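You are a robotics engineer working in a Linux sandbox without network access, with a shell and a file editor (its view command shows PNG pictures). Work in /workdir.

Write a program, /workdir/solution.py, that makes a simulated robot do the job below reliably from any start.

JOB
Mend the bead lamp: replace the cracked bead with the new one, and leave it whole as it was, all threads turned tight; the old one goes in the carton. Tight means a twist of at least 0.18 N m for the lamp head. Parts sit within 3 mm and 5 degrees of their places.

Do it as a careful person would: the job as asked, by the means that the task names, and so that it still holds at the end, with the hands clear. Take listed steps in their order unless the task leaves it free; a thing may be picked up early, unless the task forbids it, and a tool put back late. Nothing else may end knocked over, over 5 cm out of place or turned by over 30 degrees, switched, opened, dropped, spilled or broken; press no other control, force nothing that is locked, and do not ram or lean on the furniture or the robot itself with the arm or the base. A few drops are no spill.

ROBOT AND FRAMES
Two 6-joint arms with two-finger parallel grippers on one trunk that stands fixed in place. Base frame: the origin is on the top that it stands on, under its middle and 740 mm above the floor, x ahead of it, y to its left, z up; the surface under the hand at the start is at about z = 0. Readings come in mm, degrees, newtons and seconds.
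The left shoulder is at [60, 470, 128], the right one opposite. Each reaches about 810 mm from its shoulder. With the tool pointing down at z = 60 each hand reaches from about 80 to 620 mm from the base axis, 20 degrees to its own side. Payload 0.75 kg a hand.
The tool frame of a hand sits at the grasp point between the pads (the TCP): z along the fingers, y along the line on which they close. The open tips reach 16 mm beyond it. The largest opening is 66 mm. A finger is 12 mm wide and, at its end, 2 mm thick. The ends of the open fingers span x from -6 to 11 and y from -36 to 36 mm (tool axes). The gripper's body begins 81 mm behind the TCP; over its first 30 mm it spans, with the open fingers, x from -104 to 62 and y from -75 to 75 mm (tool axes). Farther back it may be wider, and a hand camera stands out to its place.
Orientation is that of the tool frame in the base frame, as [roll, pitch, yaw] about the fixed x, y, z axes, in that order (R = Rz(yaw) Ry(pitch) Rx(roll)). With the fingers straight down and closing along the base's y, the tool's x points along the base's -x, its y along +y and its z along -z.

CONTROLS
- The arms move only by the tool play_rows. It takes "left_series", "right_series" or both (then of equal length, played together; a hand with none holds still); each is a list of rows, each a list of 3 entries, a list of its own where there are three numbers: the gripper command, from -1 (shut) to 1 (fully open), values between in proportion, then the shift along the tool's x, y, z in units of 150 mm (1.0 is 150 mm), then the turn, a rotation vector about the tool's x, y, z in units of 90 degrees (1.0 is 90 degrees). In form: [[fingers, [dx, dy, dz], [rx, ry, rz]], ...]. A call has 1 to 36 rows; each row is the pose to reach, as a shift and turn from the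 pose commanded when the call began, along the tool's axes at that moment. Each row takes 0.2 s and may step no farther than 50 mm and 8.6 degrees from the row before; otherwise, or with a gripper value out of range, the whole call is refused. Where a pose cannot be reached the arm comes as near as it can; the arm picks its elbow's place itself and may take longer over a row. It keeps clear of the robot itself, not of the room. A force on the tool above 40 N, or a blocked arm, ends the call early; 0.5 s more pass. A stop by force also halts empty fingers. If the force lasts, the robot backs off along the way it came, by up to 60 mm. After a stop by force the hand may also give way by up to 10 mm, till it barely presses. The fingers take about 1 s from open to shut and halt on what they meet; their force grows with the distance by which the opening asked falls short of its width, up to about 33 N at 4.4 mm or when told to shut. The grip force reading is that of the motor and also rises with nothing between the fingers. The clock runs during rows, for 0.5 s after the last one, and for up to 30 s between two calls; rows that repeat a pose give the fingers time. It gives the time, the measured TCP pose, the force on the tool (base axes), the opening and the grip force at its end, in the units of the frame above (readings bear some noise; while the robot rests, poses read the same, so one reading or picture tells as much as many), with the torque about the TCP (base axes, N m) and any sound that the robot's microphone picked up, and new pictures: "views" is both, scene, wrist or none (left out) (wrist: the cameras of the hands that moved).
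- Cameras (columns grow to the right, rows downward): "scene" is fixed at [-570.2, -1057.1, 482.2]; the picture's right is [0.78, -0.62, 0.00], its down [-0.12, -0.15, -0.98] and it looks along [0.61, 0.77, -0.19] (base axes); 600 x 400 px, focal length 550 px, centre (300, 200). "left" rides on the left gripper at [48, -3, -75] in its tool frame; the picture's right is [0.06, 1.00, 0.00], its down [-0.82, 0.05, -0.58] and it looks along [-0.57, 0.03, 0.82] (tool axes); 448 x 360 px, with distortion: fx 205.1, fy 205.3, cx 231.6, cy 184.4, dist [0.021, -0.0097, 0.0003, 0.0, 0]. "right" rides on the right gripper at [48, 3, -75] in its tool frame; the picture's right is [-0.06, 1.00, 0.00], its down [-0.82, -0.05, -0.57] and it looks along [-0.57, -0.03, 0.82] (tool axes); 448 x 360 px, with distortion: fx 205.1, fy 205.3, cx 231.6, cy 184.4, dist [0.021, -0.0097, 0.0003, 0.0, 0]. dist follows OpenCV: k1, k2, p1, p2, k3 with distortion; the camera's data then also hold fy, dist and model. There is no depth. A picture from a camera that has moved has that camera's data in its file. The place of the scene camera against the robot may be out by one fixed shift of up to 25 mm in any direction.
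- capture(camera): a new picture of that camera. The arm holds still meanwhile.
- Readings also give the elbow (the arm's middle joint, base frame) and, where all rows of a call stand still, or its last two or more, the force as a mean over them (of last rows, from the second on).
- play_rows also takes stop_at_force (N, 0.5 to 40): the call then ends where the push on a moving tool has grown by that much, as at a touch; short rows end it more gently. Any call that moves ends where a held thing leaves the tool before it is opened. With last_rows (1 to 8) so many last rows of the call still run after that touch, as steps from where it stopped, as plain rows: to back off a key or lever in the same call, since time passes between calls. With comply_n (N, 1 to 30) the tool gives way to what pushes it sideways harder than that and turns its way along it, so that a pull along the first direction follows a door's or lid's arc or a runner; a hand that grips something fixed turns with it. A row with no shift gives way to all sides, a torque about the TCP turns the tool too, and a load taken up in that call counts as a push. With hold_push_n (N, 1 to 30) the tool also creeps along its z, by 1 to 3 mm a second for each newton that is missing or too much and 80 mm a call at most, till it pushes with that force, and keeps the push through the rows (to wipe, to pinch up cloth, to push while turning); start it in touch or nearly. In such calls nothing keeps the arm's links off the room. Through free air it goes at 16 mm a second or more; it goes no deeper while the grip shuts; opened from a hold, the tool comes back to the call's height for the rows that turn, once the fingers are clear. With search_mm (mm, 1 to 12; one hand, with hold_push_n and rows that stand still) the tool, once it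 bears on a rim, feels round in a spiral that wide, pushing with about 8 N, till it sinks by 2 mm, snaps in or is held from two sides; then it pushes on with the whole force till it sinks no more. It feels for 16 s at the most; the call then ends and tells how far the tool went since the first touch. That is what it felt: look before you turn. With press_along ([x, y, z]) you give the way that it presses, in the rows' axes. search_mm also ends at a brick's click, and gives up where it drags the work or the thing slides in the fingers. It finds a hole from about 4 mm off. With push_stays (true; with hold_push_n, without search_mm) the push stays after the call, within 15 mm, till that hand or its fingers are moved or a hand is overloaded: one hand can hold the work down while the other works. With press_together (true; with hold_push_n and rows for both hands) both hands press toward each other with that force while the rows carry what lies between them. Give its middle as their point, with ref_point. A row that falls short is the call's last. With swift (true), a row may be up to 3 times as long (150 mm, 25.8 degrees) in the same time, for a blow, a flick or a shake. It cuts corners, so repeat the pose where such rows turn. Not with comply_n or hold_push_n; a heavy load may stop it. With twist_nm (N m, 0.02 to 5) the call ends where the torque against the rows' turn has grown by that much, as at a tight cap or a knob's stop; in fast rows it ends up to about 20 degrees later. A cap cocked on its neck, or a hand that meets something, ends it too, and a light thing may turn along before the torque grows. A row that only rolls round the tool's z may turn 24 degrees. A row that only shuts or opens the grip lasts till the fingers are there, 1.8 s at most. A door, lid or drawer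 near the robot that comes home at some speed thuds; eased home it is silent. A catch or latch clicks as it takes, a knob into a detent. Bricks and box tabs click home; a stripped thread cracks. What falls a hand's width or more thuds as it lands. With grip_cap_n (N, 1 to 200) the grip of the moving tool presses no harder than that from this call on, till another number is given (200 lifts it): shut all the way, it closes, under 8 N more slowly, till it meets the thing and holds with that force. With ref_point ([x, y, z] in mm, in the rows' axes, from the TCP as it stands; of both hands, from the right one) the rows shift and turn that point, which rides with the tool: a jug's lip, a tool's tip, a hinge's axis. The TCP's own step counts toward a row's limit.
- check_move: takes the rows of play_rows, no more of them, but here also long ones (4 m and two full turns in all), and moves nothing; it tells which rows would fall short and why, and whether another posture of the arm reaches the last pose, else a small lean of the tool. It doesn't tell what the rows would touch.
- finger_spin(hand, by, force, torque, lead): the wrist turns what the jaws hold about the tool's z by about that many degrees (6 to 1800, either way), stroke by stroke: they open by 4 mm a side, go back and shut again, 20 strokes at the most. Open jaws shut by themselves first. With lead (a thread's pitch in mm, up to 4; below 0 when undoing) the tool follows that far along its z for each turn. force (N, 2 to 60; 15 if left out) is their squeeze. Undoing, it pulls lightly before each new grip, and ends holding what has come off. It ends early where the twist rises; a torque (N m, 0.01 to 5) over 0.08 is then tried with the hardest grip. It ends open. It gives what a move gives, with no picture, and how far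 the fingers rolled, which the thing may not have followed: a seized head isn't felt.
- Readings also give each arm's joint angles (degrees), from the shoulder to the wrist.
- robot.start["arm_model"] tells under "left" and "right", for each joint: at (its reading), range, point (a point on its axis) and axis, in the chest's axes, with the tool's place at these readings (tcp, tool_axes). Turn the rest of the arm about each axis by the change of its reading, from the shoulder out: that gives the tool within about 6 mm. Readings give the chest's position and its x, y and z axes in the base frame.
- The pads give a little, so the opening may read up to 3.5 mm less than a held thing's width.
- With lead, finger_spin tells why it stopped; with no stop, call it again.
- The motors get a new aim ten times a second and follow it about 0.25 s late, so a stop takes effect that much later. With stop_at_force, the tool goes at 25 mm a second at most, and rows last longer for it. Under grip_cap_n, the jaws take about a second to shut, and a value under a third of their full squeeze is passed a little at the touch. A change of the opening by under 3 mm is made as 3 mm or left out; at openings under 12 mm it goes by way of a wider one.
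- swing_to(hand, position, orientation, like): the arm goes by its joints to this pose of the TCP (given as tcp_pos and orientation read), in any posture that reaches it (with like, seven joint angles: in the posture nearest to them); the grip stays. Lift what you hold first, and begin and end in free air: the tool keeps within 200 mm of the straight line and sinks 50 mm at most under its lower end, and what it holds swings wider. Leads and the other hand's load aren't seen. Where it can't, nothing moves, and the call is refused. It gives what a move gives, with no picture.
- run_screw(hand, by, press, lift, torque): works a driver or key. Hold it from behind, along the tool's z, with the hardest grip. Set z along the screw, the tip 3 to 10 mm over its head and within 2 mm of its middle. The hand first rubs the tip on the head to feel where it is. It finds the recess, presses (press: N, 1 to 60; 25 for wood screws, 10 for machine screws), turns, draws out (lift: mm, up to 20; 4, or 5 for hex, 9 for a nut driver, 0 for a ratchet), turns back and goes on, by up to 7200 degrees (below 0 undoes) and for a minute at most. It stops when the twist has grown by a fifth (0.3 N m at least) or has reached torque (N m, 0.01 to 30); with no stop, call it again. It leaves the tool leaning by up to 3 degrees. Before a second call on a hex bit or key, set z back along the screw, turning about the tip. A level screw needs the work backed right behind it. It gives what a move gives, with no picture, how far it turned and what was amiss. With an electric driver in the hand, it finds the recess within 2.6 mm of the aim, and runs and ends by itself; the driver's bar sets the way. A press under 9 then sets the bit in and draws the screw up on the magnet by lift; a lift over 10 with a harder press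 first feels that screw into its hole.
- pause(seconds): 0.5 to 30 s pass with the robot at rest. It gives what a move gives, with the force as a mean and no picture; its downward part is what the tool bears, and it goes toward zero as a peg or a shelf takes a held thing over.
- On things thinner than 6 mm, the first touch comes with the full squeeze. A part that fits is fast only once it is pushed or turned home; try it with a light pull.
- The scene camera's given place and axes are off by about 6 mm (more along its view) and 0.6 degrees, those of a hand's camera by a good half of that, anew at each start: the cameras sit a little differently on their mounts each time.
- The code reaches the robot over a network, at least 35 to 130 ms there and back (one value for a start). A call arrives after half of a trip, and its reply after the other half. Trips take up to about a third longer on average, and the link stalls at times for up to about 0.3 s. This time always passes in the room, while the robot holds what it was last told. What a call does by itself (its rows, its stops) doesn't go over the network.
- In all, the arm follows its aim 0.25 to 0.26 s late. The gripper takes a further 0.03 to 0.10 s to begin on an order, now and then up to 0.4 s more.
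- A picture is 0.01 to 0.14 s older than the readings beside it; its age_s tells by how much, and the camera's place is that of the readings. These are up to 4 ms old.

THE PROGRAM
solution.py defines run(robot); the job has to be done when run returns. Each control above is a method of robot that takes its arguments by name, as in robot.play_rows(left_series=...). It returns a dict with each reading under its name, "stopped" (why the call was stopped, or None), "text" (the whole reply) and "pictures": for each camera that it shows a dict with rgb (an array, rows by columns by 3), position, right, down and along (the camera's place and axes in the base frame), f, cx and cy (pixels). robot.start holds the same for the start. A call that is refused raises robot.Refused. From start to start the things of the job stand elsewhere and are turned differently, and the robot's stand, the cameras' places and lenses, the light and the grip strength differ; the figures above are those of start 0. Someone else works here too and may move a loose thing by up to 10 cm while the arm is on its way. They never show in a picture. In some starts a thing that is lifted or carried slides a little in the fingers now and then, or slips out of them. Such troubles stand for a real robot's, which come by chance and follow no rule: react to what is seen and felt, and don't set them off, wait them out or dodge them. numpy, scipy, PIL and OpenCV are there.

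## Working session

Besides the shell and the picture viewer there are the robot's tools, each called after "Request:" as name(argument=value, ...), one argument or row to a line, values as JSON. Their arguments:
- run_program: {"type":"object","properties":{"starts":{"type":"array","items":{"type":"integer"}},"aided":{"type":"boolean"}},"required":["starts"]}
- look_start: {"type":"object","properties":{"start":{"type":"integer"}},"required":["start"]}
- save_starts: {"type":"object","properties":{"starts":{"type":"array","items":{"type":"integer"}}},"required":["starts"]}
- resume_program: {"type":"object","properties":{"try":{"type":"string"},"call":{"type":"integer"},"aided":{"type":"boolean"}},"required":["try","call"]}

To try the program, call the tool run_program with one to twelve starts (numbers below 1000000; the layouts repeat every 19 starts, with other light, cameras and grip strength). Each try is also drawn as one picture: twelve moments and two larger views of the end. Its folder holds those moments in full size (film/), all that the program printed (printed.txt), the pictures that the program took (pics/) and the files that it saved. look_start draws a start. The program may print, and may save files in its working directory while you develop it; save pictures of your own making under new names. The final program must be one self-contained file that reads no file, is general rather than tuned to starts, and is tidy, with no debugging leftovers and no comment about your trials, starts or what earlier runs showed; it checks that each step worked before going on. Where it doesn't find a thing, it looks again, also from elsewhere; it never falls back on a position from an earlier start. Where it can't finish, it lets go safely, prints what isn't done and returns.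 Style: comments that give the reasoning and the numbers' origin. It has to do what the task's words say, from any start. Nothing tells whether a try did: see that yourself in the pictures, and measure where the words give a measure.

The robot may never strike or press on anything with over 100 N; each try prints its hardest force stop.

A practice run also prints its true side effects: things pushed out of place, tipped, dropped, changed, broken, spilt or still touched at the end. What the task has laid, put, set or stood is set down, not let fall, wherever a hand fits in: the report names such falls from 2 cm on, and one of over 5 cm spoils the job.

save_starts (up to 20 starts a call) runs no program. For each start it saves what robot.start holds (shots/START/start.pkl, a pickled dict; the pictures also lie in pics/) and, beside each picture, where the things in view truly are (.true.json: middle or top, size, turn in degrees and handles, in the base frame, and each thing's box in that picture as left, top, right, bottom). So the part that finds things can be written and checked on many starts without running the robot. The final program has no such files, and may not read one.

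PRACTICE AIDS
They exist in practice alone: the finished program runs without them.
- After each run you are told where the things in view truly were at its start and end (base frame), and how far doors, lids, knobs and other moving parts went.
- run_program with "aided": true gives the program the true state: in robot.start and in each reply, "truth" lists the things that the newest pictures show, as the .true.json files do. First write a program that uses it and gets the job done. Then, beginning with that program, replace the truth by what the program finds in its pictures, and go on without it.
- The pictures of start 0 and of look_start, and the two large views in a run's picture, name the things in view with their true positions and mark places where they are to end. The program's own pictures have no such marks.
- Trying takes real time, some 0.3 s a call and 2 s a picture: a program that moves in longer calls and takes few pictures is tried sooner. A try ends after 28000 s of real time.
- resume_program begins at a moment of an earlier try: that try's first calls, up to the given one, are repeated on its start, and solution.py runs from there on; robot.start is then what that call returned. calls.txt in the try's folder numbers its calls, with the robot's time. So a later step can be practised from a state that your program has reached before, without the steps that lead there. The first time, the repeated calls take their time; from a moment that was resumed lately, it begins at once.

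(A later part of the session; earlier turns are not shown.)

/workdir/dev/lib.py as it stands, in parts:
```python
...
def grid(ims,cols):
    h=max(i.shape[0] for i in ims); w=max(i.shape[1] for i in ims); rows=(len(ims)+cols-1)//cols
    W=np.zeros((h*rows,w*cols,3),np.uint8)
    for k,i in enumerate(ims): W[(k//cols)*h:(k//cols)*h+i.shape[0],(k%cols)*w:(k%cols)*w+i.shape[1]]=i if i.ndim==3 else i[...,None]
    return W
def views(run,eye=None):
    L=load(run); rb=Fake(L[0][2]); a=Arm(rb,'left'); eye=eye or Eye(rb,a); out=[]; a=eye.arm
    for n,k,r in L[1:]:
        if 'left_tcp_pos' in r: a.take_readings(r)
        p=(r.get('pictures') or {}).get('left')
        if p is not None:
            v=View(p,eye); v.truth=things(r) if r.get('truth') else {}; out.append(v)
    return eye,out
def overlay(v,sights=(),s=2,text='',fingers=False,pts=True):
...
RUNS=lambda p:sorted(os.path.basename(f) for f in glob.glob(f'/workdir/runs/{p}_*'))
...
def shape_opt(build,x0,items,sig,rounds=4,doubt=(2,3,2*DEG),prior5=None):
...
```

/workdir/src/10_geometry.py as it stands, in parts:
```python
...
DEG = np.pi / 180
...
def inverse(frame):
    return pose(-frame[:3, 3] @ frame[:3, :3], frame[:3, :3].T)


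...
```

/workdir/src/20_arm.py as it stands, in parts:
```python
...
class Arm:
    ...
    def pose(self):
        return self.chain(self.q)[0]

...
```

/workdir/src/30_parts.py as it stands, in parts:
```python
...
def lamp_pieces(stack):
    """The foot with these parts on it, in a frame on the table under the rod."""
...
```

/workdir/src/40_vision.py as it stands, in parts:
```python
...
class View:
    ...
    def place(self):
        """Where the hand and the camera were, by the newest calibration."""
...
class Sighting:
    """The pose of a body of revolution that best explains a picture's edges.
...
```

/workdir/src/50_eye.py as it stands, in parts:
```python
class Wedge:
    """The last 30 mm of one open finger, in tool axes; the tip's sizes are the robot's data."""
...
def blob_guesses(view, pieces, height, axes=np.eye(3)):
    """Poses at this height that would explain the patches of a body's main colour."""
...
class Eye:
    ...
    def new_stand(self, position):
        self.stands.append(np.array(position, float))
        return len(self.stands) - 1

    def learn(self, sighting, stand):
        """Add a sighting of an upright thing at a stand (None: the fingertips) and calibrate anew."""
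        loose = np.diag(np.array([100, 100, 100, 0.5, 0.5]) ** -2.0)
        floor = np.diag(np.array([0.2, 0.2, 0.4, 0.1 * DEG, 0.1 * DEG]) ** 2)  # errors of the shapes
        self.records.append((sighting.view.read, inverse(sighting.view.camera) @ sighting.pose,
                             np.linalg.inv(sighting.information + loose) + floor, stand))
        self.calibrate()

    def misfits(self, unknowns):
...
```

```bash
cd /workdir && cat src/50_eye.py dev/harness.py dev/lib.py dev/c1.py; cat /tmp/v8.py; cat /tmp/v5.py
```

```text
class Wedge:
    """The last 30 mm of one open finger, in tool axes; the tip's sizes are the robot's data."""

    colour, low, high = "finger", -14.0, 16.0
    SHAPE = [6.0, 14.5, 14.5, 10.0, 0.0]

    def __init__(self, side, width):
        tip, front, back, thick, gap = self.SHAPE
        corners = np.array([(tip, 0, 16), (tip, 2, 16), (-tip, 0, 16), (front, thick, -14), (-back, gap, -14)])
        self.points = (corners + [0, width / 2, 0]) * [1, side, 1]


def blob_guesses(view, pieces, height, axes=np.eye(3)):
    """Poses at this height that would explain the patches of a body's main colour."""
    main = max(pieces, key=lambda piece: piece.radius * (piece.colour != "stone"))
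    middle = np.array([0, 0, (main.low + main.high) / 2])
    mask = ((view.colour(main.colour) > 0.5) & (view.fingers == 0)).astype(np.uint8)
    _, _, boxes, centroids = cv2.connectedComponentsWithStats(cv2.morphologyEx(mask, cv2.MORPH_OPEN, np.ones((3, 3))))
    for area, centroid in sorted(zip(boxes[1:, 4], centroids[1:].tolist()), reverse=True)[:8]:
        aim = np.array(centroid)
        for _ in range(3):
            # The patch may be cut by the picture's border or a finger, so compare like with like.
            guess = pose(view.on_level(aim, height + (axes @ middle)[2]) - axes @ middle, axes)
            drawn = np.zeros(view.shape, np.uint8)
            paint(drawn, Outline(view, main, guess).polygon, 1)
            moments = cv2.moments(drawn * (view.fingers == 0), True)
            if moments["m00"] < 100:
                break
            aim += centroid - np.array([moments["m10"], moments["m01"]]) / moments["m00"]
        else:
            if 0.45 < area / moments["m00"] < 1.8:
                yield guess


class Eye:
    """The hand camera. It calibrates itself and the arm from the things it sees.

    The readings come from the motors and miss the true pose by up to 6 degrees. Constant joint
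    offsets and a shift of the camera on its mount explain that to about a millimetre. Every
    sighting of an upright thing on the table, or of the fingertips, tells about them.
    """

    # Spread of the unknowns, from the robot's data: joints, the mount's shift and its turn.
    DOUBT = np.r_[DEG * np.array([0.5, 2, 2, 3, 3, 3]), 4, 4, 10, DEG * np.array([0.4, 0.4, 0.4])]
    JOINT_SCATTER = 0.15 * DEG  # what constant offsets leave unexplained, at each joint

    def __init__(self, robot, arm):
        self.robot, self.arm = robot, arm
        picture = robot.start["pictures"][arm.side]
        axes = np.transpose([picture["right"], picture["down"], picture["along"]])
        self.stated_mount = inverse(arm.pose) @ pose(picture["position"], rot(rotvec(axes)))
        self.mount = self.stated_mount
        self.balance = None
        self.records = []  # joint readings, pose seen from the camera, its covariance, stand
        self.stands = []  # places where a thing has stood untouched through some sightings
        self.errors = np.zeros(12)

    def gains(self, rgb):
        """White balance, from the first picture that shows enough of the green table."""
        if self.balance is None:
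            hue, saturation, value = cv2.split(cv2.cvtColor(rgb, cv2.COLOR_RGB2HSV))
            table = (np.abs(hue - 130) < 50) & (saturation > 0.1) & (saturation < 0.4) & (value > 0.2) & (value < 0.95)
            if table.mean() < 0.1:
                return np.ones(3, np.float32)
            tint = np.median(rgb[table], axis=0)
            self.balance = TABLE_TINT * tint[1] / tint
        return self.balance

    def look(self):
        return View(self.robot.capture(camera=self.arm.side)["pictures"][self.arm.side], self)

    def see_fingertips(self, view):
        """Measure where the camera sits against the fingers; tells whether they were made out."""
        view.fingers[:] = 0
        sighting = Sighting(view, [Wedge(side, view.width) for side in (1, -1)], view.tool, (5, 8, 0.3 * DEG))
        found = sighting.match > 0.5
        if found:
            self.learn(sighting, None)
        view.place()
        return found

    def new_stand(self, position):
        self.stands.append(np.array(position, float))
        return len(self.stands) - 1

    def learn(self, sighting, stand):
        """Add a sighting of an upright thing at a stand (None: the fingertips) and calibrate anew."""
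        loose = np.diag(np.array([100, 100, 100, 0.5, 0.5]) ** -2.0)
        floor = np.diag(np.array([0.2, 0.2, 0.4, 0.1 * DEG, 0.1 * DEG]) ** 2)  # errors of the shapes
        self.records.append((sighting.view.read, inverse(sighting.view.camera) @ sighting.pose,
                             np.linalg.inv(sighting.information + loose) + floor, stand))
        self.calibrate()

    def misfits(self, unknowns):
        mount = self.stated_mount @ pose(unknowns[6:9], rot(unknowns[9:12]))
        tools = self.arm.chain(np.array([record[0] for record in self.records]) + unknowns[:6])[0]
        rows = []
        for tool, (_, seen, _, stand) in zip(tools, self.records):
            body = tool if stand is None else pose([*unknowns[12 + 2 * stand:14 + 2 * stand], self.stands[stand][2]])
            error = inverse(tool @ mount @ seen) @ body
            rows.append([*error[:3, 3], -error[1, 2], error[0, 2]])
        return np.array(rows)

    def calibrate(self):
        unknowns = np.r_[self.errors, np.ravel([stand[:2] for stand in self.stands])]
        prior = np.r_[self.DOUBT ** -2, np.full(len(unknowns) - 12, 1e-6)]
        for round_ in range(5):
            misfits = self.misfits(unknowns)
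            jacobians = np.stack([(self.misfits(unknowns + 1e-4 * step) - misfits) / 1e-4
                                  for step in np.eye(len(unknowns))], -1)
            normal, gradient = np.diag(prior), np.r_[prior[:12] * unknowns[:12], 0 * prior[12:]]
            self.chi = []
            for misfit, jacobian, record in zip(misfits, jacobians, self.records):
                joints = jacobian[:, :6] * self.JOINT_SCATTER
                weight = np.linalg.inv(record[2] + joints @ joints.T)
                self.chi.append(misfit @ weight @ misfit)
                if round_ > 1:  # a sighting that disagrees with the rest counts for less
                    weight /= 1 + misfit @ weight @ misfit / 15
                normal = normal + jacobian.T @ weight @ jacobian
                gradient = gradient + jacobian.T @ weight @ misfit
            unknowns -= np.linalg.solve(normal, gradient)
        self.covariance = np.linalg.inv(normal)
        self.errors, self.arm.offsets = unknowns[:12], unknowns[:6]
        self.mount = self.stated_mount @ pose(unknowns[6:9], rot(unknowns[9:12]))
        for stand, place in zip(self.stands, unknowns[12:].reshape(-1, 2)):
            stand[:2] = place



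# ---- development harness (not part of the final program) ----
import pickle as _pickle, time as _time, traceback as _tb
class _Logged:
    def __init__(s, robot):
        s._r = robot; s.start = robot.start; s.Refused = robot.Refused; s.log = [('start', {}, s._pack(robot.start))]; s.truth = robot.start.get('truth'); s.n = 0; s.clock = 0
    def _pack(s, r):
        r = dict(r)
        if r.get('pictures'):
            r['pictures'] = {c: dict(p, rgb=cv2.imencode('.png', p['rgb'])[1]) for c, p in r['pictures'].items()}
        return r
    def __getattr__(s, name):
        f = getattr(s._r, name)
        def call(**k):
            s.n += 1
            try: r = f(**k)
            except s.Refused as e:
                s.log.append((name, k, {'refused': str(e)})); print('   REFUSED', name, e); raise
            s.log.append((name, k, s._pack(r))); s.truth = r.get('truth', s.truth); s.clock = r.get('clock', s.clock)
            if r.get('stopped'): print('   [%d] stop:' % s.n, r['stopped'][:150])
            extra = [l for l in r['text'].split('\n') if 'sound' in l.lower() or 'heard' in l.lower()]
            if extra: print('   [%d]' % s.n, extra)
            return r
        return call
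    def thing(s, name):
        T = s.truth
        if T is None: return None
        T = T['things'] if isinstance(T, dict) else T
        for t in T:
            if t['name'] == name: return t
_inner = run
def run(robot):
    global ROBOT
    ROBOT = _Logged(robot); t0 = _time.time()
    try: _inner(ROBOT)
    except BaseException: _tb.print_exc(file=__import__('sys').stdout)
    finally:
        print('real %.0f s, cpu %.0f s, clock %.0f, calls %d, pictures %d' % (_time.time() - t0, _time.process_time(), ROBOT.clock, ROBOT.n, sum(n == 'capture' for n, k, r in ROBOT.log)))
        if not globals().get('OFFLINE'): _pickle.dump(ROBOT.log, open('log.pkl', 'wb'))
import pickle,glob,sys,os,time
for _f in sorted(glob.glob('/workdir/src/[1-8]*.py')): exec(compile(open(_f).read(),_f,'exec'))
np.set_printoptions(precision=2,suppress=True,linewidth=200)
def load(run):
    L=pickle.load(open(f'/workdir/runs/{run}/log.pkl','rb'))
    for n,k,r in L:
        for p in (r.get('pictures') or {}).values():
            if p['rgb'].ndim<3: p['rgb']=cv2.imdecode(p['rgb'],1)
    return L
class Fake:
    def __init__(s,start): s.start=start
def things(r):
    T=r['truth']; T=T['things'] if isinstance(T,dict) else T
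    return {t['name']:t for t in T}
def grid(ims,cols):
    h=max(i.shape[0] for i in ims); w=max(i.shape[1] for i in ims); rows=(len(ims)+cols-1)//cols
    W=np.zeros((h*rows,w*cols,3),np.uint8)
    for k,i in enumerate(ims): W[(k//cols)*h:(k//cols)*h+i.shape[0],(k%cols)*w:(k%cols)*w+i.shape[1]]=i if i.ndim==3 else i[...,None]
    return W
def views(run,eye=None):
    L=load(run); rb=Fake(L[0][2]); a=Arm(rb,'left'); eye=eye or Eye(rb,a); out=[]; a=eye.arm
    for n,k,r in L[1:]:
        if 'left_tcp_pos' in r: a.take_readings(r)
        p=(r.get('pictures') or {}).get('left')
        if p is not None:
            v=View(p,eye); v.truth=things(r) if r.get('truth') else {}; out.append(v)
    return eye,out
def overlay(v,sights=(),s=2,text='',fingers=False,pts=True):
    im=cv2.resize(np.ascontiguousarray((v.rgb[:,:,::-1]*255).astype(np.uint8)),None,fx=s,fy=s,interpolation=cv2.INTER_CUBIC)
    f=lambda uv:np.round(((uv+.5)*s-.5)*8).astype(np.int32)
    for S in sights:
        for pc in S.pieces: cv2.polylines(im,[f(np.clip(Outline(v,pc,S.pose).polygon,-3000,3000))],True,(255,0,255),1,cv2.LINE_AA,3)
        if pts:
            P,N,U,c=S.gather(2)
            for u in U: cv2.circle(im,tuple(int(x) for x in f(u)),8,(255,255,0),-1,cv2.LINE_AA,3)
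    if fingers:
        for c in cv2.findContours(v.fingers,0,1)[0]: cv2.polylines(im,[f(c[:,0].astype(float))],True,(0,255,255),1,cv2.LINE_AA,3)
    cv2.putText(im,text,(4,14),0,.5,(0,0,0),3); cv2.putText(im,text,(4,14),0,.5,(255,255,255),1)
    return im
RUNS=lambda p:sorted(os.path.basename(f) for f in glob.glob(f'/workdir/runs/{p}_*'))
def polydist(poly,U):
    d=np.roll(poly,-1,0)-poly; n=d[:,::-1]*[1,-1]/(norm(d,axis=1)[:,None]+1e-9)
    return ((U[:,None]-poly[None])*n[None]).sum(2).max(1)
def shape_opt(build,x0,items,sig,rounds=4,doubt=(2,3,2*DEG),prior5=None):
    "items: list of [view, pose, key]; build(x,key,view)->pieces"
    x=np.array(x0,float); x0=x.copy(); sig=np.array(sig,float)
    for it in range(rounds):
        Hs=np.diag(sig**-2.); g=(x-x0)/sig**2; R=[];Ms=[]
        for item in items:
            v,T,key=item[:3]; P=build(x,key,v); S=Sighting(v,P,T,doubt if len(item)<4 else item[3]); Ms.append(S.match)
            if S.match<.25: continue
            item[1]=S.pose; pts,N,U,c=S.gather(3 if it==0 else 2); _,Jp=S.misfit(pts,N,U)
            D=lambda P:np.stack([polydist(Outline(v,p,S.pose).polygon,U) for p in P])
            D0=D(P); own=np.abs(D0).argmin(0); ii=np.arange(len(U)); r=D0[own,ii]
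            Js=np.stack([(D(build(x+np.eye(len(x))[k]*.2,key,v))[own,ii]-r)/.2 for k in range(len(x))],1)
            w=1/(1+(r/(1 if it<2 else .5))**2)**2; J=np.c_[Js,-Jp]; H=J.T@(J*w[:,None]); b=J.T@(w*r); n=len(x)
            H[n:,n:]+=np.diag(np.array(doubt if len(item)<4 else item[3])[[0,0,1,2,2]]**-2.)*(prior5 or .01)
            K=H[:n,n:]@np.linalg.inv(H[n:,n:]); Hs+=H[:n,:n]-K@H[n:,:n]; g+=b[:n]-K@b[n:]; R.append(r)
        x-=np.linalg.solve(Hs,g); R=np.concatenate(R); print(it,'med|r| %.3f'%np.median(np.abs(R)),'match %.3f'%np.mean(Ms),x)
    print('sd',np.sqrt(np.diag(np.linalg.inv(Hs))))
    return x

def run(robot):
    a = Arm(robot, 'left'); r = Arm(robot, 'right')
    S = a.shoulder*[1,1,0]
    def go(arm, T):
        q, ok = arm.solve([T])
        if not ok[0]: return False
        arm.follow(arm.paced(np.linspace(arm.q, q[0], 30)))
        return True
    if r.pose[1,3] > -350: go(r, pose([300,-470,330], hand_axes(0)))
    seen = {}
    def snap():
        robot.capture(camera='left')
        for n in ('lamp foot','bead','scrap tray'):
            if robot.thing(n): seen[n] = robot.thing(n)
    for az in (85, 30, -25, -80):
        go(a, pose(S+190*towards(az*DEG)+350*UP, hand_axes(az*DEG, 15*DEG))); snap()
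    L = np.array([*seen['lamp foot']['centre'][:2], 0]); h = bearing(L-S); u = towards(h)
    for off, z, roll, lean in ((-10,305,0,5),(-20,305,110,0),(-20,305,-110,0),(-90,300,-70,15),(-90,300,70,15),(-60,310,0,20),(40,310,0,-12)):
        hd = h+roll*DEG
        if go(a, pose(L+off*towards(hd)+z*UP, hand_axes(hd, lean*DEG))): snap()
    a.set_opening(0); snap(); a.set_opening(33); snap(); a.set_opening(66)
    if 'scrap tray' in seen:
        C = np.array([*seen['scrap tray']['top'][:2], 0]); h = bearing(C-S)
        if go(a, pose(S+(min(norm(C-S)-120, 470))*towards(h)+320*UP, hand_axes(h, 20*DEG))): snap()
    B = np.array([*seen['bead']['centre'][:2], 0]); h = bearing(B-S)
    if go(a, pose(S+190*towards(-50*DEG)+320*UP, hand_axes(-50*DEG))) and go(a, pose(B+320*UP, hand_axes(h))):
        snap(); a.straight(pose(B+190*UP-10*towards(h), hand_axes(h))); snap()
exec(open('/workdir/dev/lib.py').read())
def build(x,key,v):
    Wedge.SHAPE=list(x); return [Wedge(s,66) for s in (1,-1)]
x0=[5.3,14.5,14.5,10,0]; items=[]
for run in RUNS('008'):
    eye,V=views(run)
    for i in (-3,3,9):
        v=V[i]; v.fingers[:]=0; S=Sighting(v,build(x0,0,v),v.tool,(5,8,.3*DEG)); 
        if S.match>.25: items.append([v,S.pose,0,(3,5,.05*DEG)])
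print(len(items))
x=shape_opt(build,x0,items,[1,8,8,8,3],5,prior5=1)
ims=[]
for v,T,_,d in items[:18:6]:
    S=Sighting(v,build(x,0,v),T,(2,2,.3*DEG)); ims.append(overlay(v,[S],4)[110*4:255*4,20*4:440*4])
cv2.imwrite('viz/m.png',grid(ims,1))
exec(open('/workdir/dev/lib.py').read())
P=lamp_pieces([OLD_BEAD,DISC,SPINDLE,HEAD,SHADE]); keep={}
for run in RUNS('008'):
    eye,V=views(run); c=[*V[4].truth['lamp foot']['centre'][:2],0]; o=[]; st=None; SS=[]
    for i in (4,3,5,6,7,8,9,10):
        v=V[i]; v.place()
        if v.width<60: continue
        best=max((Sighting(v,P,g,(15,15,4*DEG)) for g in blob_guesses(v,P,0)),key=lambda s:s.match,default=None)
        if best is None or best.match<.6: o.append('--'); continue
        if st is None: st=eye.new_stand([*best.pose[:2,3],0])
        eye.learn(best,st); o.append('%.2f'%best.match); SS.append(best)
    print(run,*o,'dq',eye.errors[:6]/DEG,'mount',eye.errors[6:9],eye.errors[9:]/DEG,'chi',np.round(eye.chi),eye.stands[0]-c)
    e=eye.errors.copy(); v=V[-3]; v.place(); v.fingers[:]=0
    S=Sighting(v,[Wedge(s,66) for s in (1,-1)],v.tool,(5,8,.3*DEG)); print('      tips',S.match.round(2),S.count,(inverse(v.tool)@S.pose)[:3,3],'sd',np.sqrt(np.diag(eye.covariance))[:9]/np.r_[[DEG]*6,1,1,1])
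```

```bash
cd /workdir && cat > /tmp/w1.py <<'E'
exec(open('/workdir/dev/lib.py').read())
ims=[]
for run in ('008_start0','008_start3'):
    eye,V=views(run)
    v=V[0]; v.fingers[:]=0
    Wedge.SHAPE=[6.2,13.7,13,10.3,0.8]
    S=Sighting(v,[Wedge(s,66) for s in (1,-1)],v.tool,(5,8,.3*DEG))
    print(S.match,(inverse(v.tool)@S.pose)[:3,3])
    ims.append(overlay(v,[S],4)[110*4:300*4,20*4:440*4])
cv2.imwrite('viz/m.png',grid(ims,1))
E
python3 /tmp/w1.py
```

```text
0.5 [ 7.15  0.35 -5.49]
0.5135135135135135 [ 3.1   0.5  -2.38]
```

View /workdir/viz/m.png

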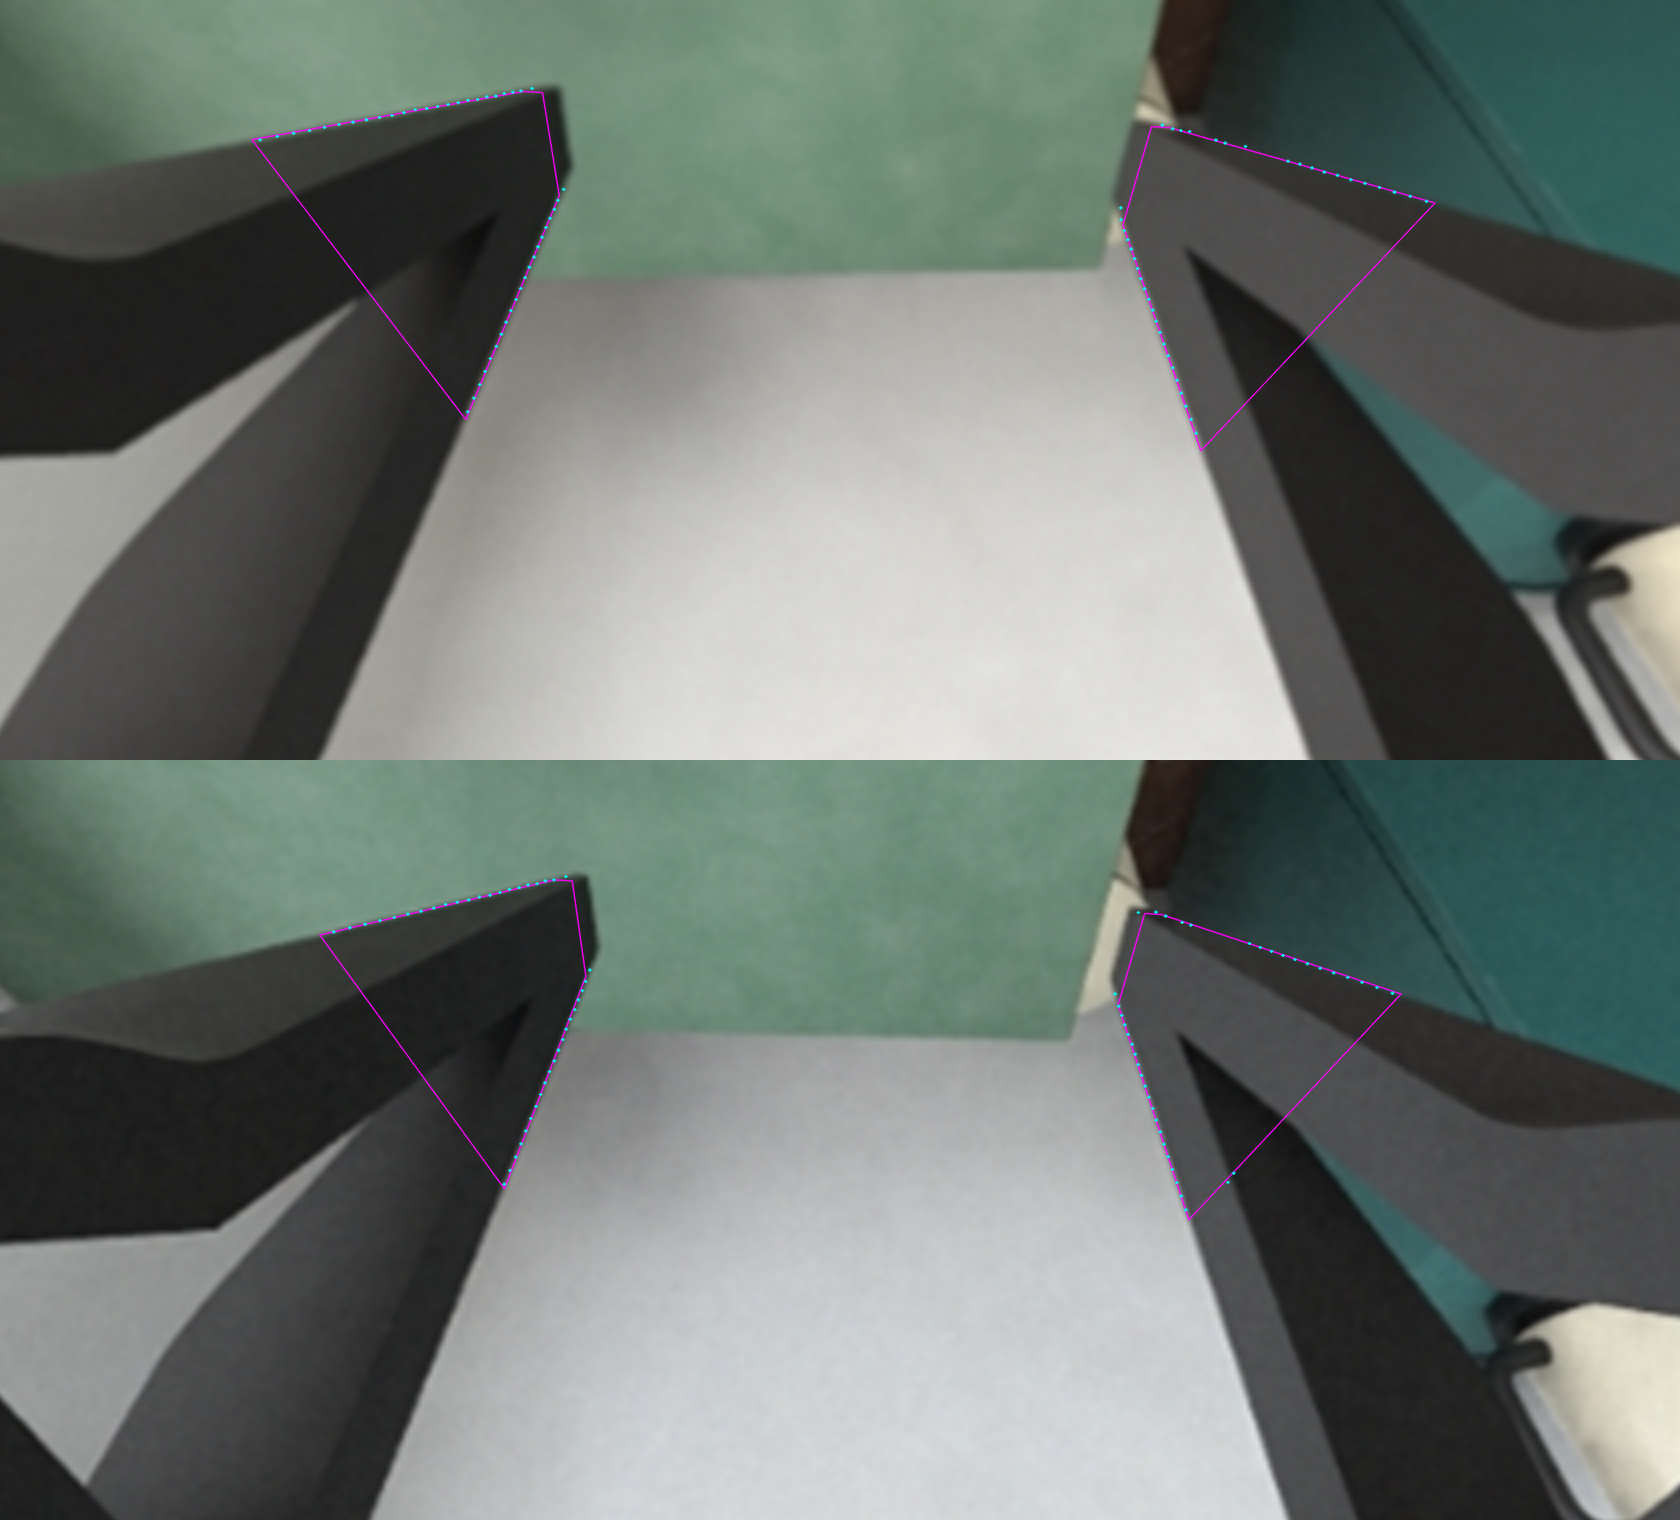

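```bash
cd /workdir && cat > /tmp/v8.py <<'E'
exec(open('/workdir/dev/lib.py').read())
def build(x,key,v):
    Wedge.SHAPE=list(x); return [Wedge(s,66) for s in (1,-1)]
x0=[4.6,12.5,12,9.5,0.5]; items=[]
for run in RUNS('008'):
    eye,V=views(run)
    for i in (-3,3,9,0):
        v=V[i]; v.fingers[:]=0; S=Sighting(v,build(x0,0,v),v.tool,(5,8,.3*DEG)); 
        print(round(S.match,2),end=' ')
        if S.match>.25: items.append([v,S.pose,0,(3,5,.05*DEG)])
print(len(items))
x=shape_opt(build,x0,items,[1,8,8,8,3],5,prior5=1)
ims=[]
for v,T,_,d in items[:24:8]:
    S=Sighting(v,build(x,0,v),T,(2,2,.3*DEG)); ims.append(overlay(v,[S],4)[110*4:255*4,20*4:440*4]); print((inverse(v.tool)@S.pose)[:3,3])
cv2.imwrite('viz/m.png',grid(ims,1))
E
python3 /tmp/v8.py
```

```text
0.6 0.43 0.65 0.59 0.49 0.37 0.36 0.49 0.65 0.61 0.66 0.61 0.61 0.41 0.56 0.62 0.64 0.57 0.62 0.59 0.61 0.4 0.37 0.66 0.65 0.54 0.65 0.59 0.6 0.56 0.61 0.59 0.62 0.61 0.51 0.61 0.62 0.57 0.58 0.61 0.56 0.52 0.64 0.6 0.6 0.52 0.64 0.63 48
0 med|r| 0.223 match 0.573 [ 4.87 12.51 11.47  9.66  0.65]
1 med|r| 0.115 match 0.591 [ 4.91 12.47 11.49  9.75  0.75]
2 med|r| 0.109 match 0.592 [ 4.91 12.45 11.61  9.83  0.82]
3 med|r| 0.108 match 0.593 [ 4.91 12.45 11.73  9.84  0.89]
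4 med|r| 0.107 match 0.593 [ 4.91 12.46 11.79  9.81  0.92]
sd [0.03 0.16 0.34 0.54 0.17]
[6.73 0.41 0.22]
[ 1.25 -2.   -1.38]
[3.41 1.69 2.97]
```

View /workdir/viz/m.png

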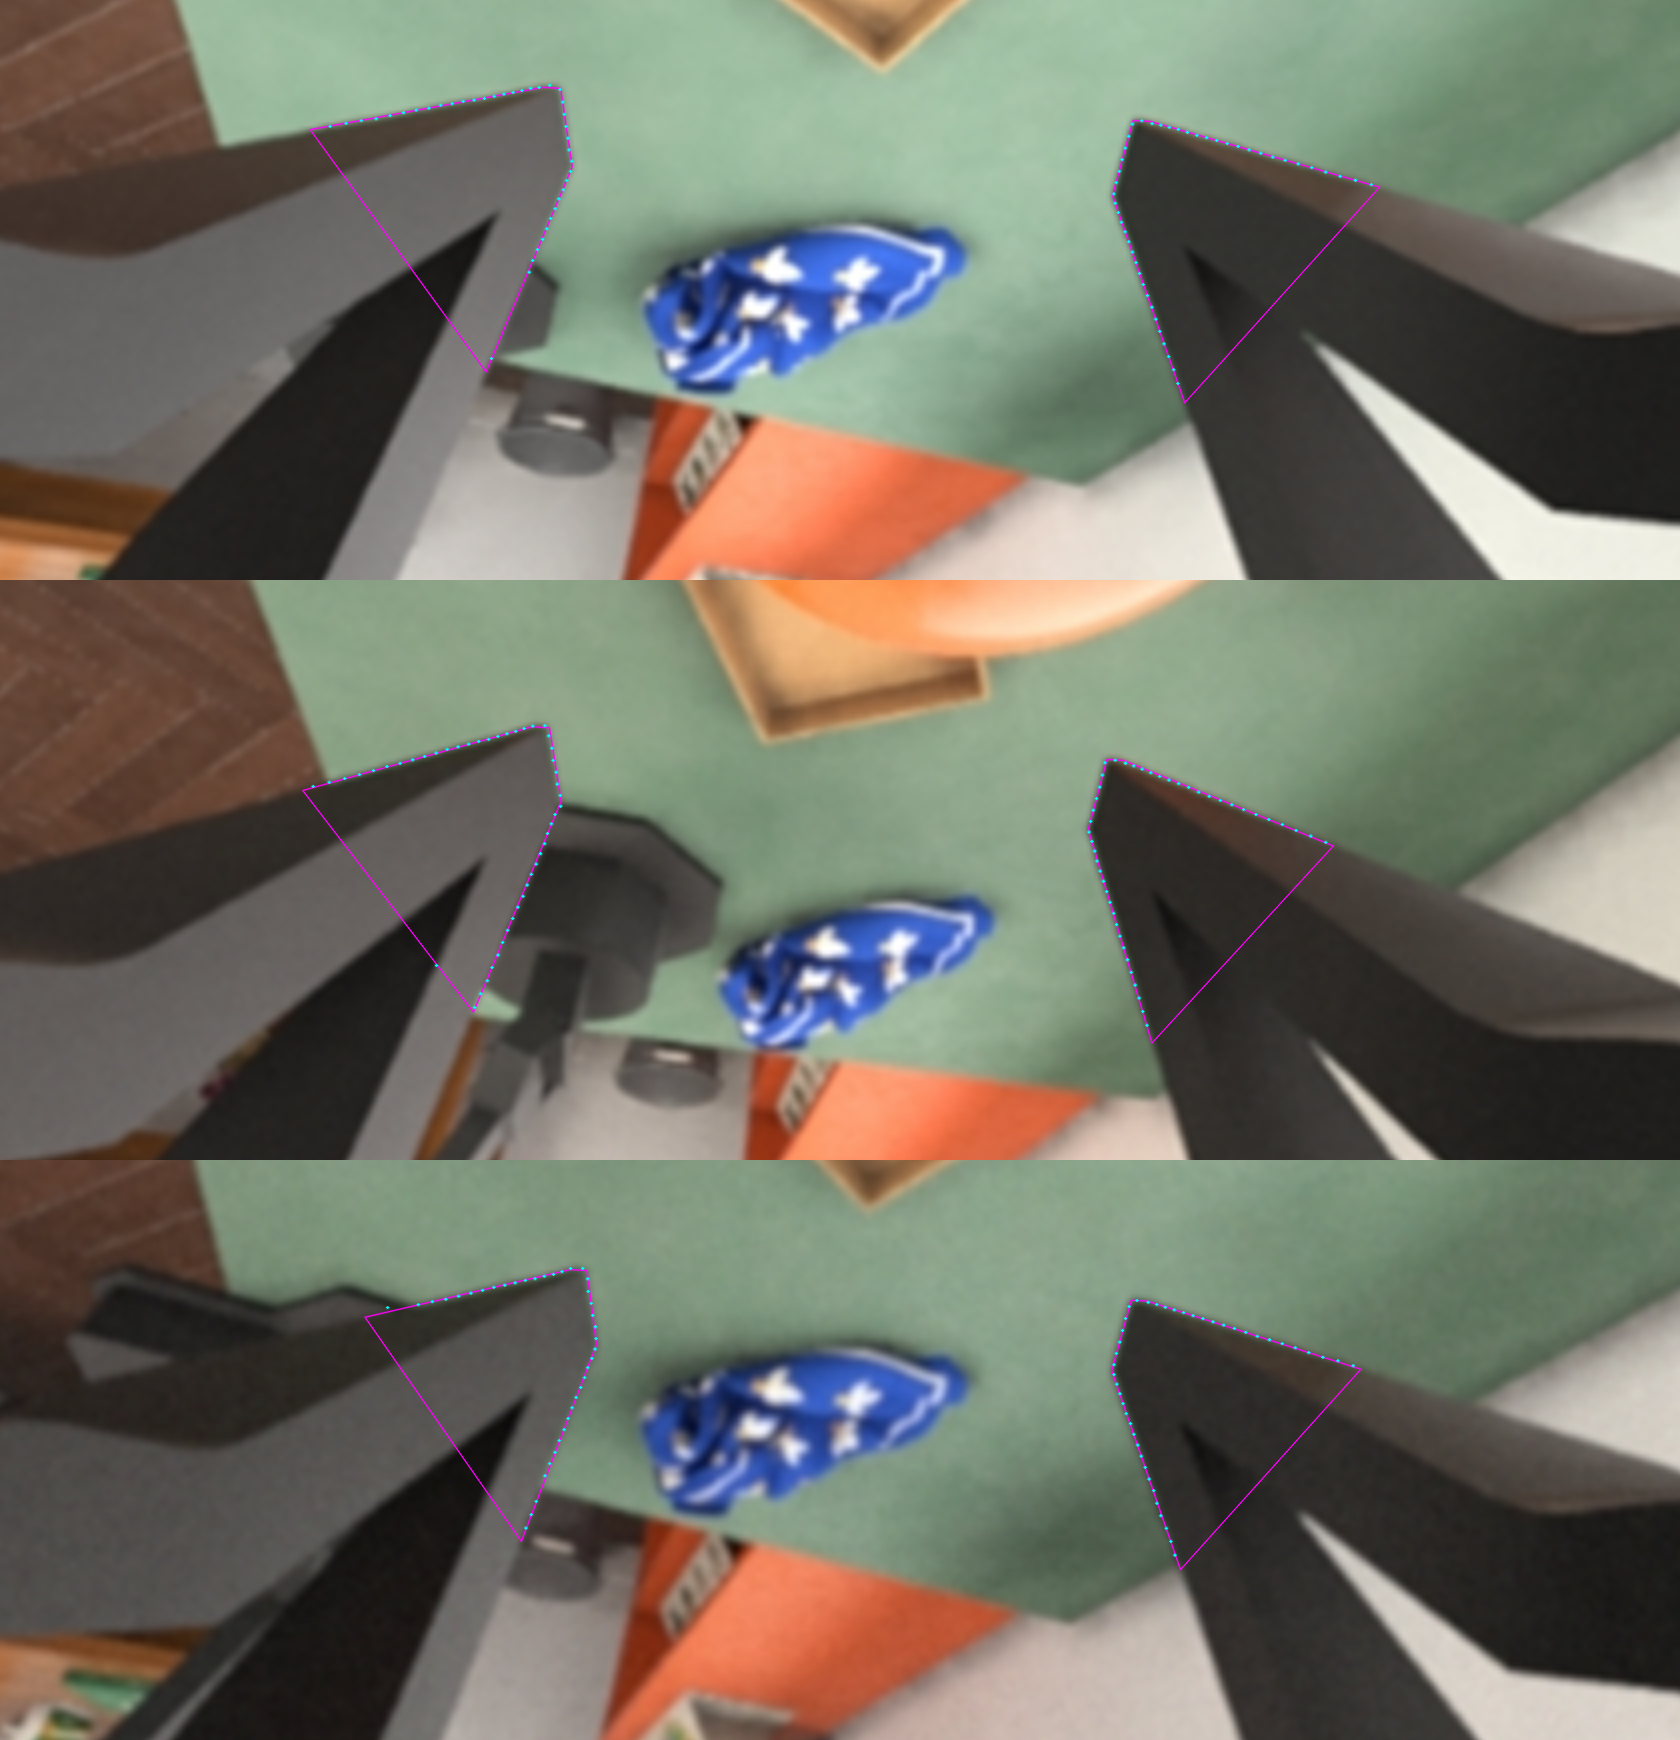

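```bash
cd /workdir && sed -i 's/SHAPE = \[6.0, 14.5, 14.5, 10.0, 0.0\]/SHAPE = [4.9, 12.45, 11.8, 9.8, 0.9]/' src/50_eye.py && python3 /tmp/v5.py
```

```text
008_start0 0.87 0.83 0.95 0.97 0.86 0.74 0.83 0.98 dq [-0.    0.76 -1.61  1.96  0.86 -2.76] mount [-0.43  2.48  6.69] [0.83 0.01 0.07] chi [ 3. 63.  0.  2. 28. 14.  2.  9.] [-2.   -4.76  0.  ]
      tips 0.61 138 [1.91 0.26 4.81] sd [0.5  0.34 0.59 0.12 0.44 0.61 0.69 1.38 1.64]
008_start1 0.93 0.93 0.94 0.93 0.90 0.84 0.86 0.97 dq [-0.    0.3  -1.09  1.51  0.74  2.87] mount [-0.63 -4.21 14.88] [ 0.67  0.04 -0.03] chi [ 2.  1.  1.  2. 34. 24.  3.  6.] [-1.61 -2.63  0.  ]
      tips 0.57 160 [ 1.56 -0.14  5.64] sd [0.5  0.34 0.71 0.11 0.53 0.6  0.64 1.68 2.19]
008_start2 0.94 0.90 0.96 -- 0.88 -- 0.86 dq [-0.    0.06 -0.14  0.43  1.86 -1.56] mount [ 2.48 -0.64  1.89] [ 0.61 -0.13 -0.08] chi [14.  6.  1. 11.  3.] [-3.95  0.69  0.  ]
      tips 0.67 135 [1.58 0.26 1.04] sd [0.5  0.35 0.62 0.16 0.58 0.66 1.08 2.19 1.91]
008_start26 0.88 0.79 0.97 0.96 0.85 0.86 0.82 0.98 dq [ 0.    0.66 -1.72 -0.02  0.92  3.97] mount [ 1.94 -3.39  8.93] [ 0.46  0.06 -0.06] chi [ 4. 13.  2.  4. 20. 30.  2.  9.] [ 1.13 -1.76  0.  ]
      tips 0.63 143 [ 1.53 -0.08  5.61] sd [0.5  0.33 0.65 0.11 0.49 0.6  0.7  1.55 1.92]
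008_start28 0.95 0.92 0.97 0.91 0.83 0.77 0.86 0.95 dq [-0.    0.35 -1.37  3.37  0.17 -0.72] mount [-1.76 -0.23  2.13] [0.39 0.17 0.15] chi [ 3.  0.  1.  1. 55. 24.  4.  2.] [-1.31 -6.68  0.  ]
      tips 0.64 129 [2.82 0.23 5.12] sd [0.5  0.3  0.64 0.12 0.5  0.55 0.66 1.57 2.  ]
008_start29 0.93 0.84 0.95 0.94 0.87 0.87 0.84 0.98 dq [-0.    0.65 -1.67  1.67  1.66 -2.79] mount [ 0.3  -1.56  7.49] [ 0.73 -0.02  0.04] chi [ 5. 10.  2.  1. 33. 27.  2.  8.] [-3.13 -3.87  0.  ]
      tips 0.58 137 [ 1.42 -0.    6.1 ] sd [0.5  0.32 0.65 0.11 0.5  0.61 0.69 1.58 1.95]
008_start3 0.95 0.80 0.97 0.95 0.85 0.83 0.90 0.97 dq [-0.    0.36 -1.42  1.28  1.41  0.51] mount [0.25 0.28 1.48] [ 0.56 -0.4  -0.3 ] chi [ 2.  2.  1.  0. 32. 16.  1.  5.] [-3.18 -2.69  0.  ]
      tips 0.67 129 [2.27 0.24 4.63] sd [0.5  0.29 0.58 0.11 0.45 0.55 0.67 1.41 1.72]
008_start30 0.95 0.93 0.95 -- 0.88 0.81 0.91 0.69 dq [ 0.   -0.42 -0.86 -3.23  0.1   1.81] mount [ 2.24 -2.21  3.85] [0.08 0.37 0.2 ] chi [  5.   3.   1.  38.  27.   3. 357.] [6.55 6.39 0.  ]
      tips 0.62 133 [ 2.49 -0.36  5.12] sd [0.5  0.38 0.78 0.16 0.62 0.69 0.96 2.12 2.33]
008_start4 0.97 0.94 0.95 0.97 0.88 0.87 0.82 0.99 dq [ 0.    0.33 -1.57 -0.84 -1.04  0.8 ] mount [-2.49 -1.47 -0.63] [0.41 0.03 0.03] chi [ 3.  1.  0.  2. 37. 54.  2.  4.] [9.44 0.27 0.  ]
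      tips 0.67 119 [2.21 0.15 7.5 ] sd [0.5  0.33 0.7  0.12 0.54 0.61 0.69 1.7  2.2 ]
008_start5 0.89 0.86 0.93 0.89 0.86 0.74 0.82 0.98 dq [-0.    0.06 -1.08 -1.27  0.35 -0.81] mount [-2.75 -4.04  1.65] [ 0.25 -0.19 -0.09] chi [ 5.  6.  0.  2. 52. 44. 13.  4.] [2.66 2.11 0.  ]
      tips 0.66 128 [2.01 0.23 5.59] sd [0.5  0.34 0.71 0.12 0.54 0.62 0.71 1.66 2.21]
008_start6 0.94 0.96 0.98 -- 0.86 -- 0.91 dq [-0.   -0.56 -0.03  5.16  0.01  1.91] mount [-0.77  2.2   2.6 ] [ 0.47 -0.09 -0.1 ] chi [ 3.  2.  3. 12.  0.] [-8.62 -5.22  0.  ]
      tips 0.57 135 [2.62 0.66 2.93] sd [0.5  0.38 0.74 0.16 0.63 0.66 1.03 2.16 2.15]
008_start8 0.90 0.95 0.95 0.94 0.86 0.82 0.86 dq [-0.    0.24 -0.85 -1.93  0.7   0.8 ] mount [0.33 1.29 1.18] [0.7  0.46 0.3 ] chi [ 4.  3.  1.  2. 42. 25.  2.] [5.4 4.7 0. ]
      tips 0.65 124 [2.53 0.28 5.16] sd [0.5  0.34 0.67 0.13 0.56 0.61 0.81 1.91 1.95]
```

```bash
cd /workdir && cat > /tmp/v5b.py <<'E'
exec(open('/workdir/dev/lib.py').read())
P=lamp_pieces([OLD_BEAD,DISC,SPINDLE,HEAD,SHADE]); keep={}
for run in ('008_start1','008_start4'):
    eye,V=views(run); c=[*V[4].truth['lamp foot']['centre'][:2],0]; o=[]; st=None; SS=[]
    for i in (4,3,5,6,7,8,9,10):
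        v=V[i]; v.place()
        if v.width<60: continue
        best=max((Sighting(v,P,g,(15,15,4*DEG)) for g in blob_guesses(v,P,0)),key=lambda s:s.match,default=None)
        if best is None or best.match<.6: o.append('--'); continue
        if st is None: st=eye.new_stand([*best.pose[:2,3],0])
        eye.learn(best,st); o.append('%.2f'%best.match); SS.append(best)
    m=eye.misfits(np.r_[eye.errors,eye.stands[0][:2]])
    for mm,r,ch in zip(m,eye.records,eye.chi): print(mm/[1,1,1,DEG,DEG],np.sqrt(np.diag(r[2]))/[1,1,1,DEG,DEG],round(ch),r[0]/DEG)
    print({k:(np.round(t.get('centre',t.get('top')),1),t.get('size')) for k,t in V[4].truth.items()})
ims=[]
for S in SS:
    v=S.view; cam=v.camera; 
for k in (4,5,0,6):
    S=SS[k]; v=S.view; v.place(); rec=eye.records[k]; S.pose=v.camera@rec[1]; ims.append(overlay(v,[S],2,fingers=True))
cv2.imwrite('viz/m.png',grid(ims,2))
E
python3 /tmp/v5b.py
```

```text
[-0.22  0.46 -0.57 -0.09  0.02] [0.45 0.56 0.44 0.2  0.16] 2 [ 81.56 -26.34 100.92  -0.12  99.96   0.47]
[ 0.02  0.15 -0.32  0.28 -0.04] [0.65 0.86 0.49 0.29 0.23] 1 [ 80.31 -35.35  98.17  -0.25 103.34  -0.39]
[ 0.79  0.29 -0.03  0.1  -0.21] [0.52 0.52 0.45 0.18 0.19] 1 [ 85.79 -19.31  95.41  -0.21 104.31 114.2 ]
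[-0.84  0.66 -0.18  0.16  0.29] [0.54 0.52 0.45 0.18 0.19] 2 [  76.8   -19.6    95.25   -0.14  104.07 -114.88]
[ 4.29  2.04  0.63  0.68 -0.96] [0.42 0.48 0.47 0.17 0.15] 34 [  45.95  -22.84  100.2    15.21  106.23 -101.39]
[-4.09  0.9   0.53  0.24  1.01] [0.43 0.53 0.51 0.18 0.15] 24 [117.29 -23.41 100.55 -15.5  106.16 101.87]
[-0.34  3.2  -0.81  0.7   0.08] [0.61 0.91 0.46 0.3  0.21] 3 [ 82.31 -44.43 112.09  -0.44  92.38   1.18]
[ 0.53 -2.85  0.04 -0.59 -0.14] [0.43 0.5  0.45 0.16 0.15] 6 [ 80.89  -5.51  82.09  -0.   116.15  -0.54]
{'lamp foot': (array([ 96., 235.,  85.]), [140.0, 140.0, 170.0]), 'yellow drum': (array([ 96., 235.,  45.]), [54.0, 51.0, 30.0]), 'bead': (array([290., 482.,  31.]), [54.0, 51.0, 46.0]), 'pink disc': (array([ 96., 235., 115.]), [56.0, 53.0, 18.0]), 'blue spindle': (array([ 96., 235., 141.]), [50.0, 48.0, 34.0]), 'dome shade': (array([ 96., 235., 208.]), [164.0, 164.0, 72.0]), 'cracked bead': (array([ 96., 235.,  83.]), [54.0, 51.0, 46.0]), 'scrap tray': (array([239., -57.,   4.]), [124.0, 124.0]), 'scarf': (array([ 307., -371.,   25.]), None), 'small board': (array([266., 433.,   4.]), [110.0, 110.0, 8.0]), 'carton': (array([239., -57.,  14.]), [130.0, 130.0, 28.0])}
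[-0.45  0.11 -0.83 -0.17  0.04] [0.48 0.59 0.45 0.2  0.17] 3 [ 79.61 -24.31 100.26  -0.11 100.49  -0.14]
[ 0.06 -0.51 -0.21  0.05 -0.05] [0.73 0.9  0.52 0.3  0.25] 1 [ 81.45 -36.95  98.67  -1.58 102.24   1.04]
[ 0.32  0.47  0.07  0.07 -0.06] [0.64 0.66 0.48 0.23 0.22] 0 [ 83.99 -19.17  94.93  -0.01 104.34 114.56]
[-0.8   0.76  0.02  0.22  0.28] [0.62 0.57 0.47 0.2  0.22] 2 [  74.97  -19.37   94.85    0.    104.42 -114.57]
[ 4.93  3.31  0.63  0.88 -1.  ] [0.49 0.54 0.52 0.18 0.17] 37 [  44.26  -22.43  100.04   15.29  106.   -101.42]
[-6.13  1.42  0.99  0.41  1.46] [0.47 0.56 0.59 0.19 0.17] 54 [114.98 -23.74 100.03 -15.54 105.54 101.54]
[-0.48  2.47 -0.79  0.5   0.02] [0.67 0.86 0.47 0.28 0.23] 2 [ 81.89 -43.18 112.06  -1.89  92.52   2.16]
[ 1.12 -2.81 -0.02 -0.49 -0.21] [0.47 0.59 0.47 0.18 0.16] 4 [ 79.26  -5.05  81.07   0.1  116.21  -0.52]
{'lamp foot': (array([104., 234.,  85.]), [140.0, 140.0, 170.0]), 'yellow drum': (array([104., 234.,  45.]), [54.0, 51.0, 30.0]), 'bead': (array([221., 455.,  31.]), [54.0, 51.0, 46.0]), 'pink disc': (array([104., 234., 115.]), [56.0, 53.0, 18.0]), 'blue spindle': (array([104., 234., 141.]), [50.0, 48.0, 34.0]), 'dome shade': (array([104., 234., 208.]), [164.0, 164.0, 72.0]), 'cracked bead': (array([104., 234.,  83.]), [54.0, 51.0, 46.0]), 'scrap tray': (array([264., -14.,   4.]), [124.0, 124.0]), 'scarf': (array([ 307., -371.,   25.]), None), 'small board': (array([270., 451.,   4.]), [110.0, 110.0, 8.0]), 'carton': (array([264., -14.,  14.]), [130.0, 130.0, 28.0])}
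```

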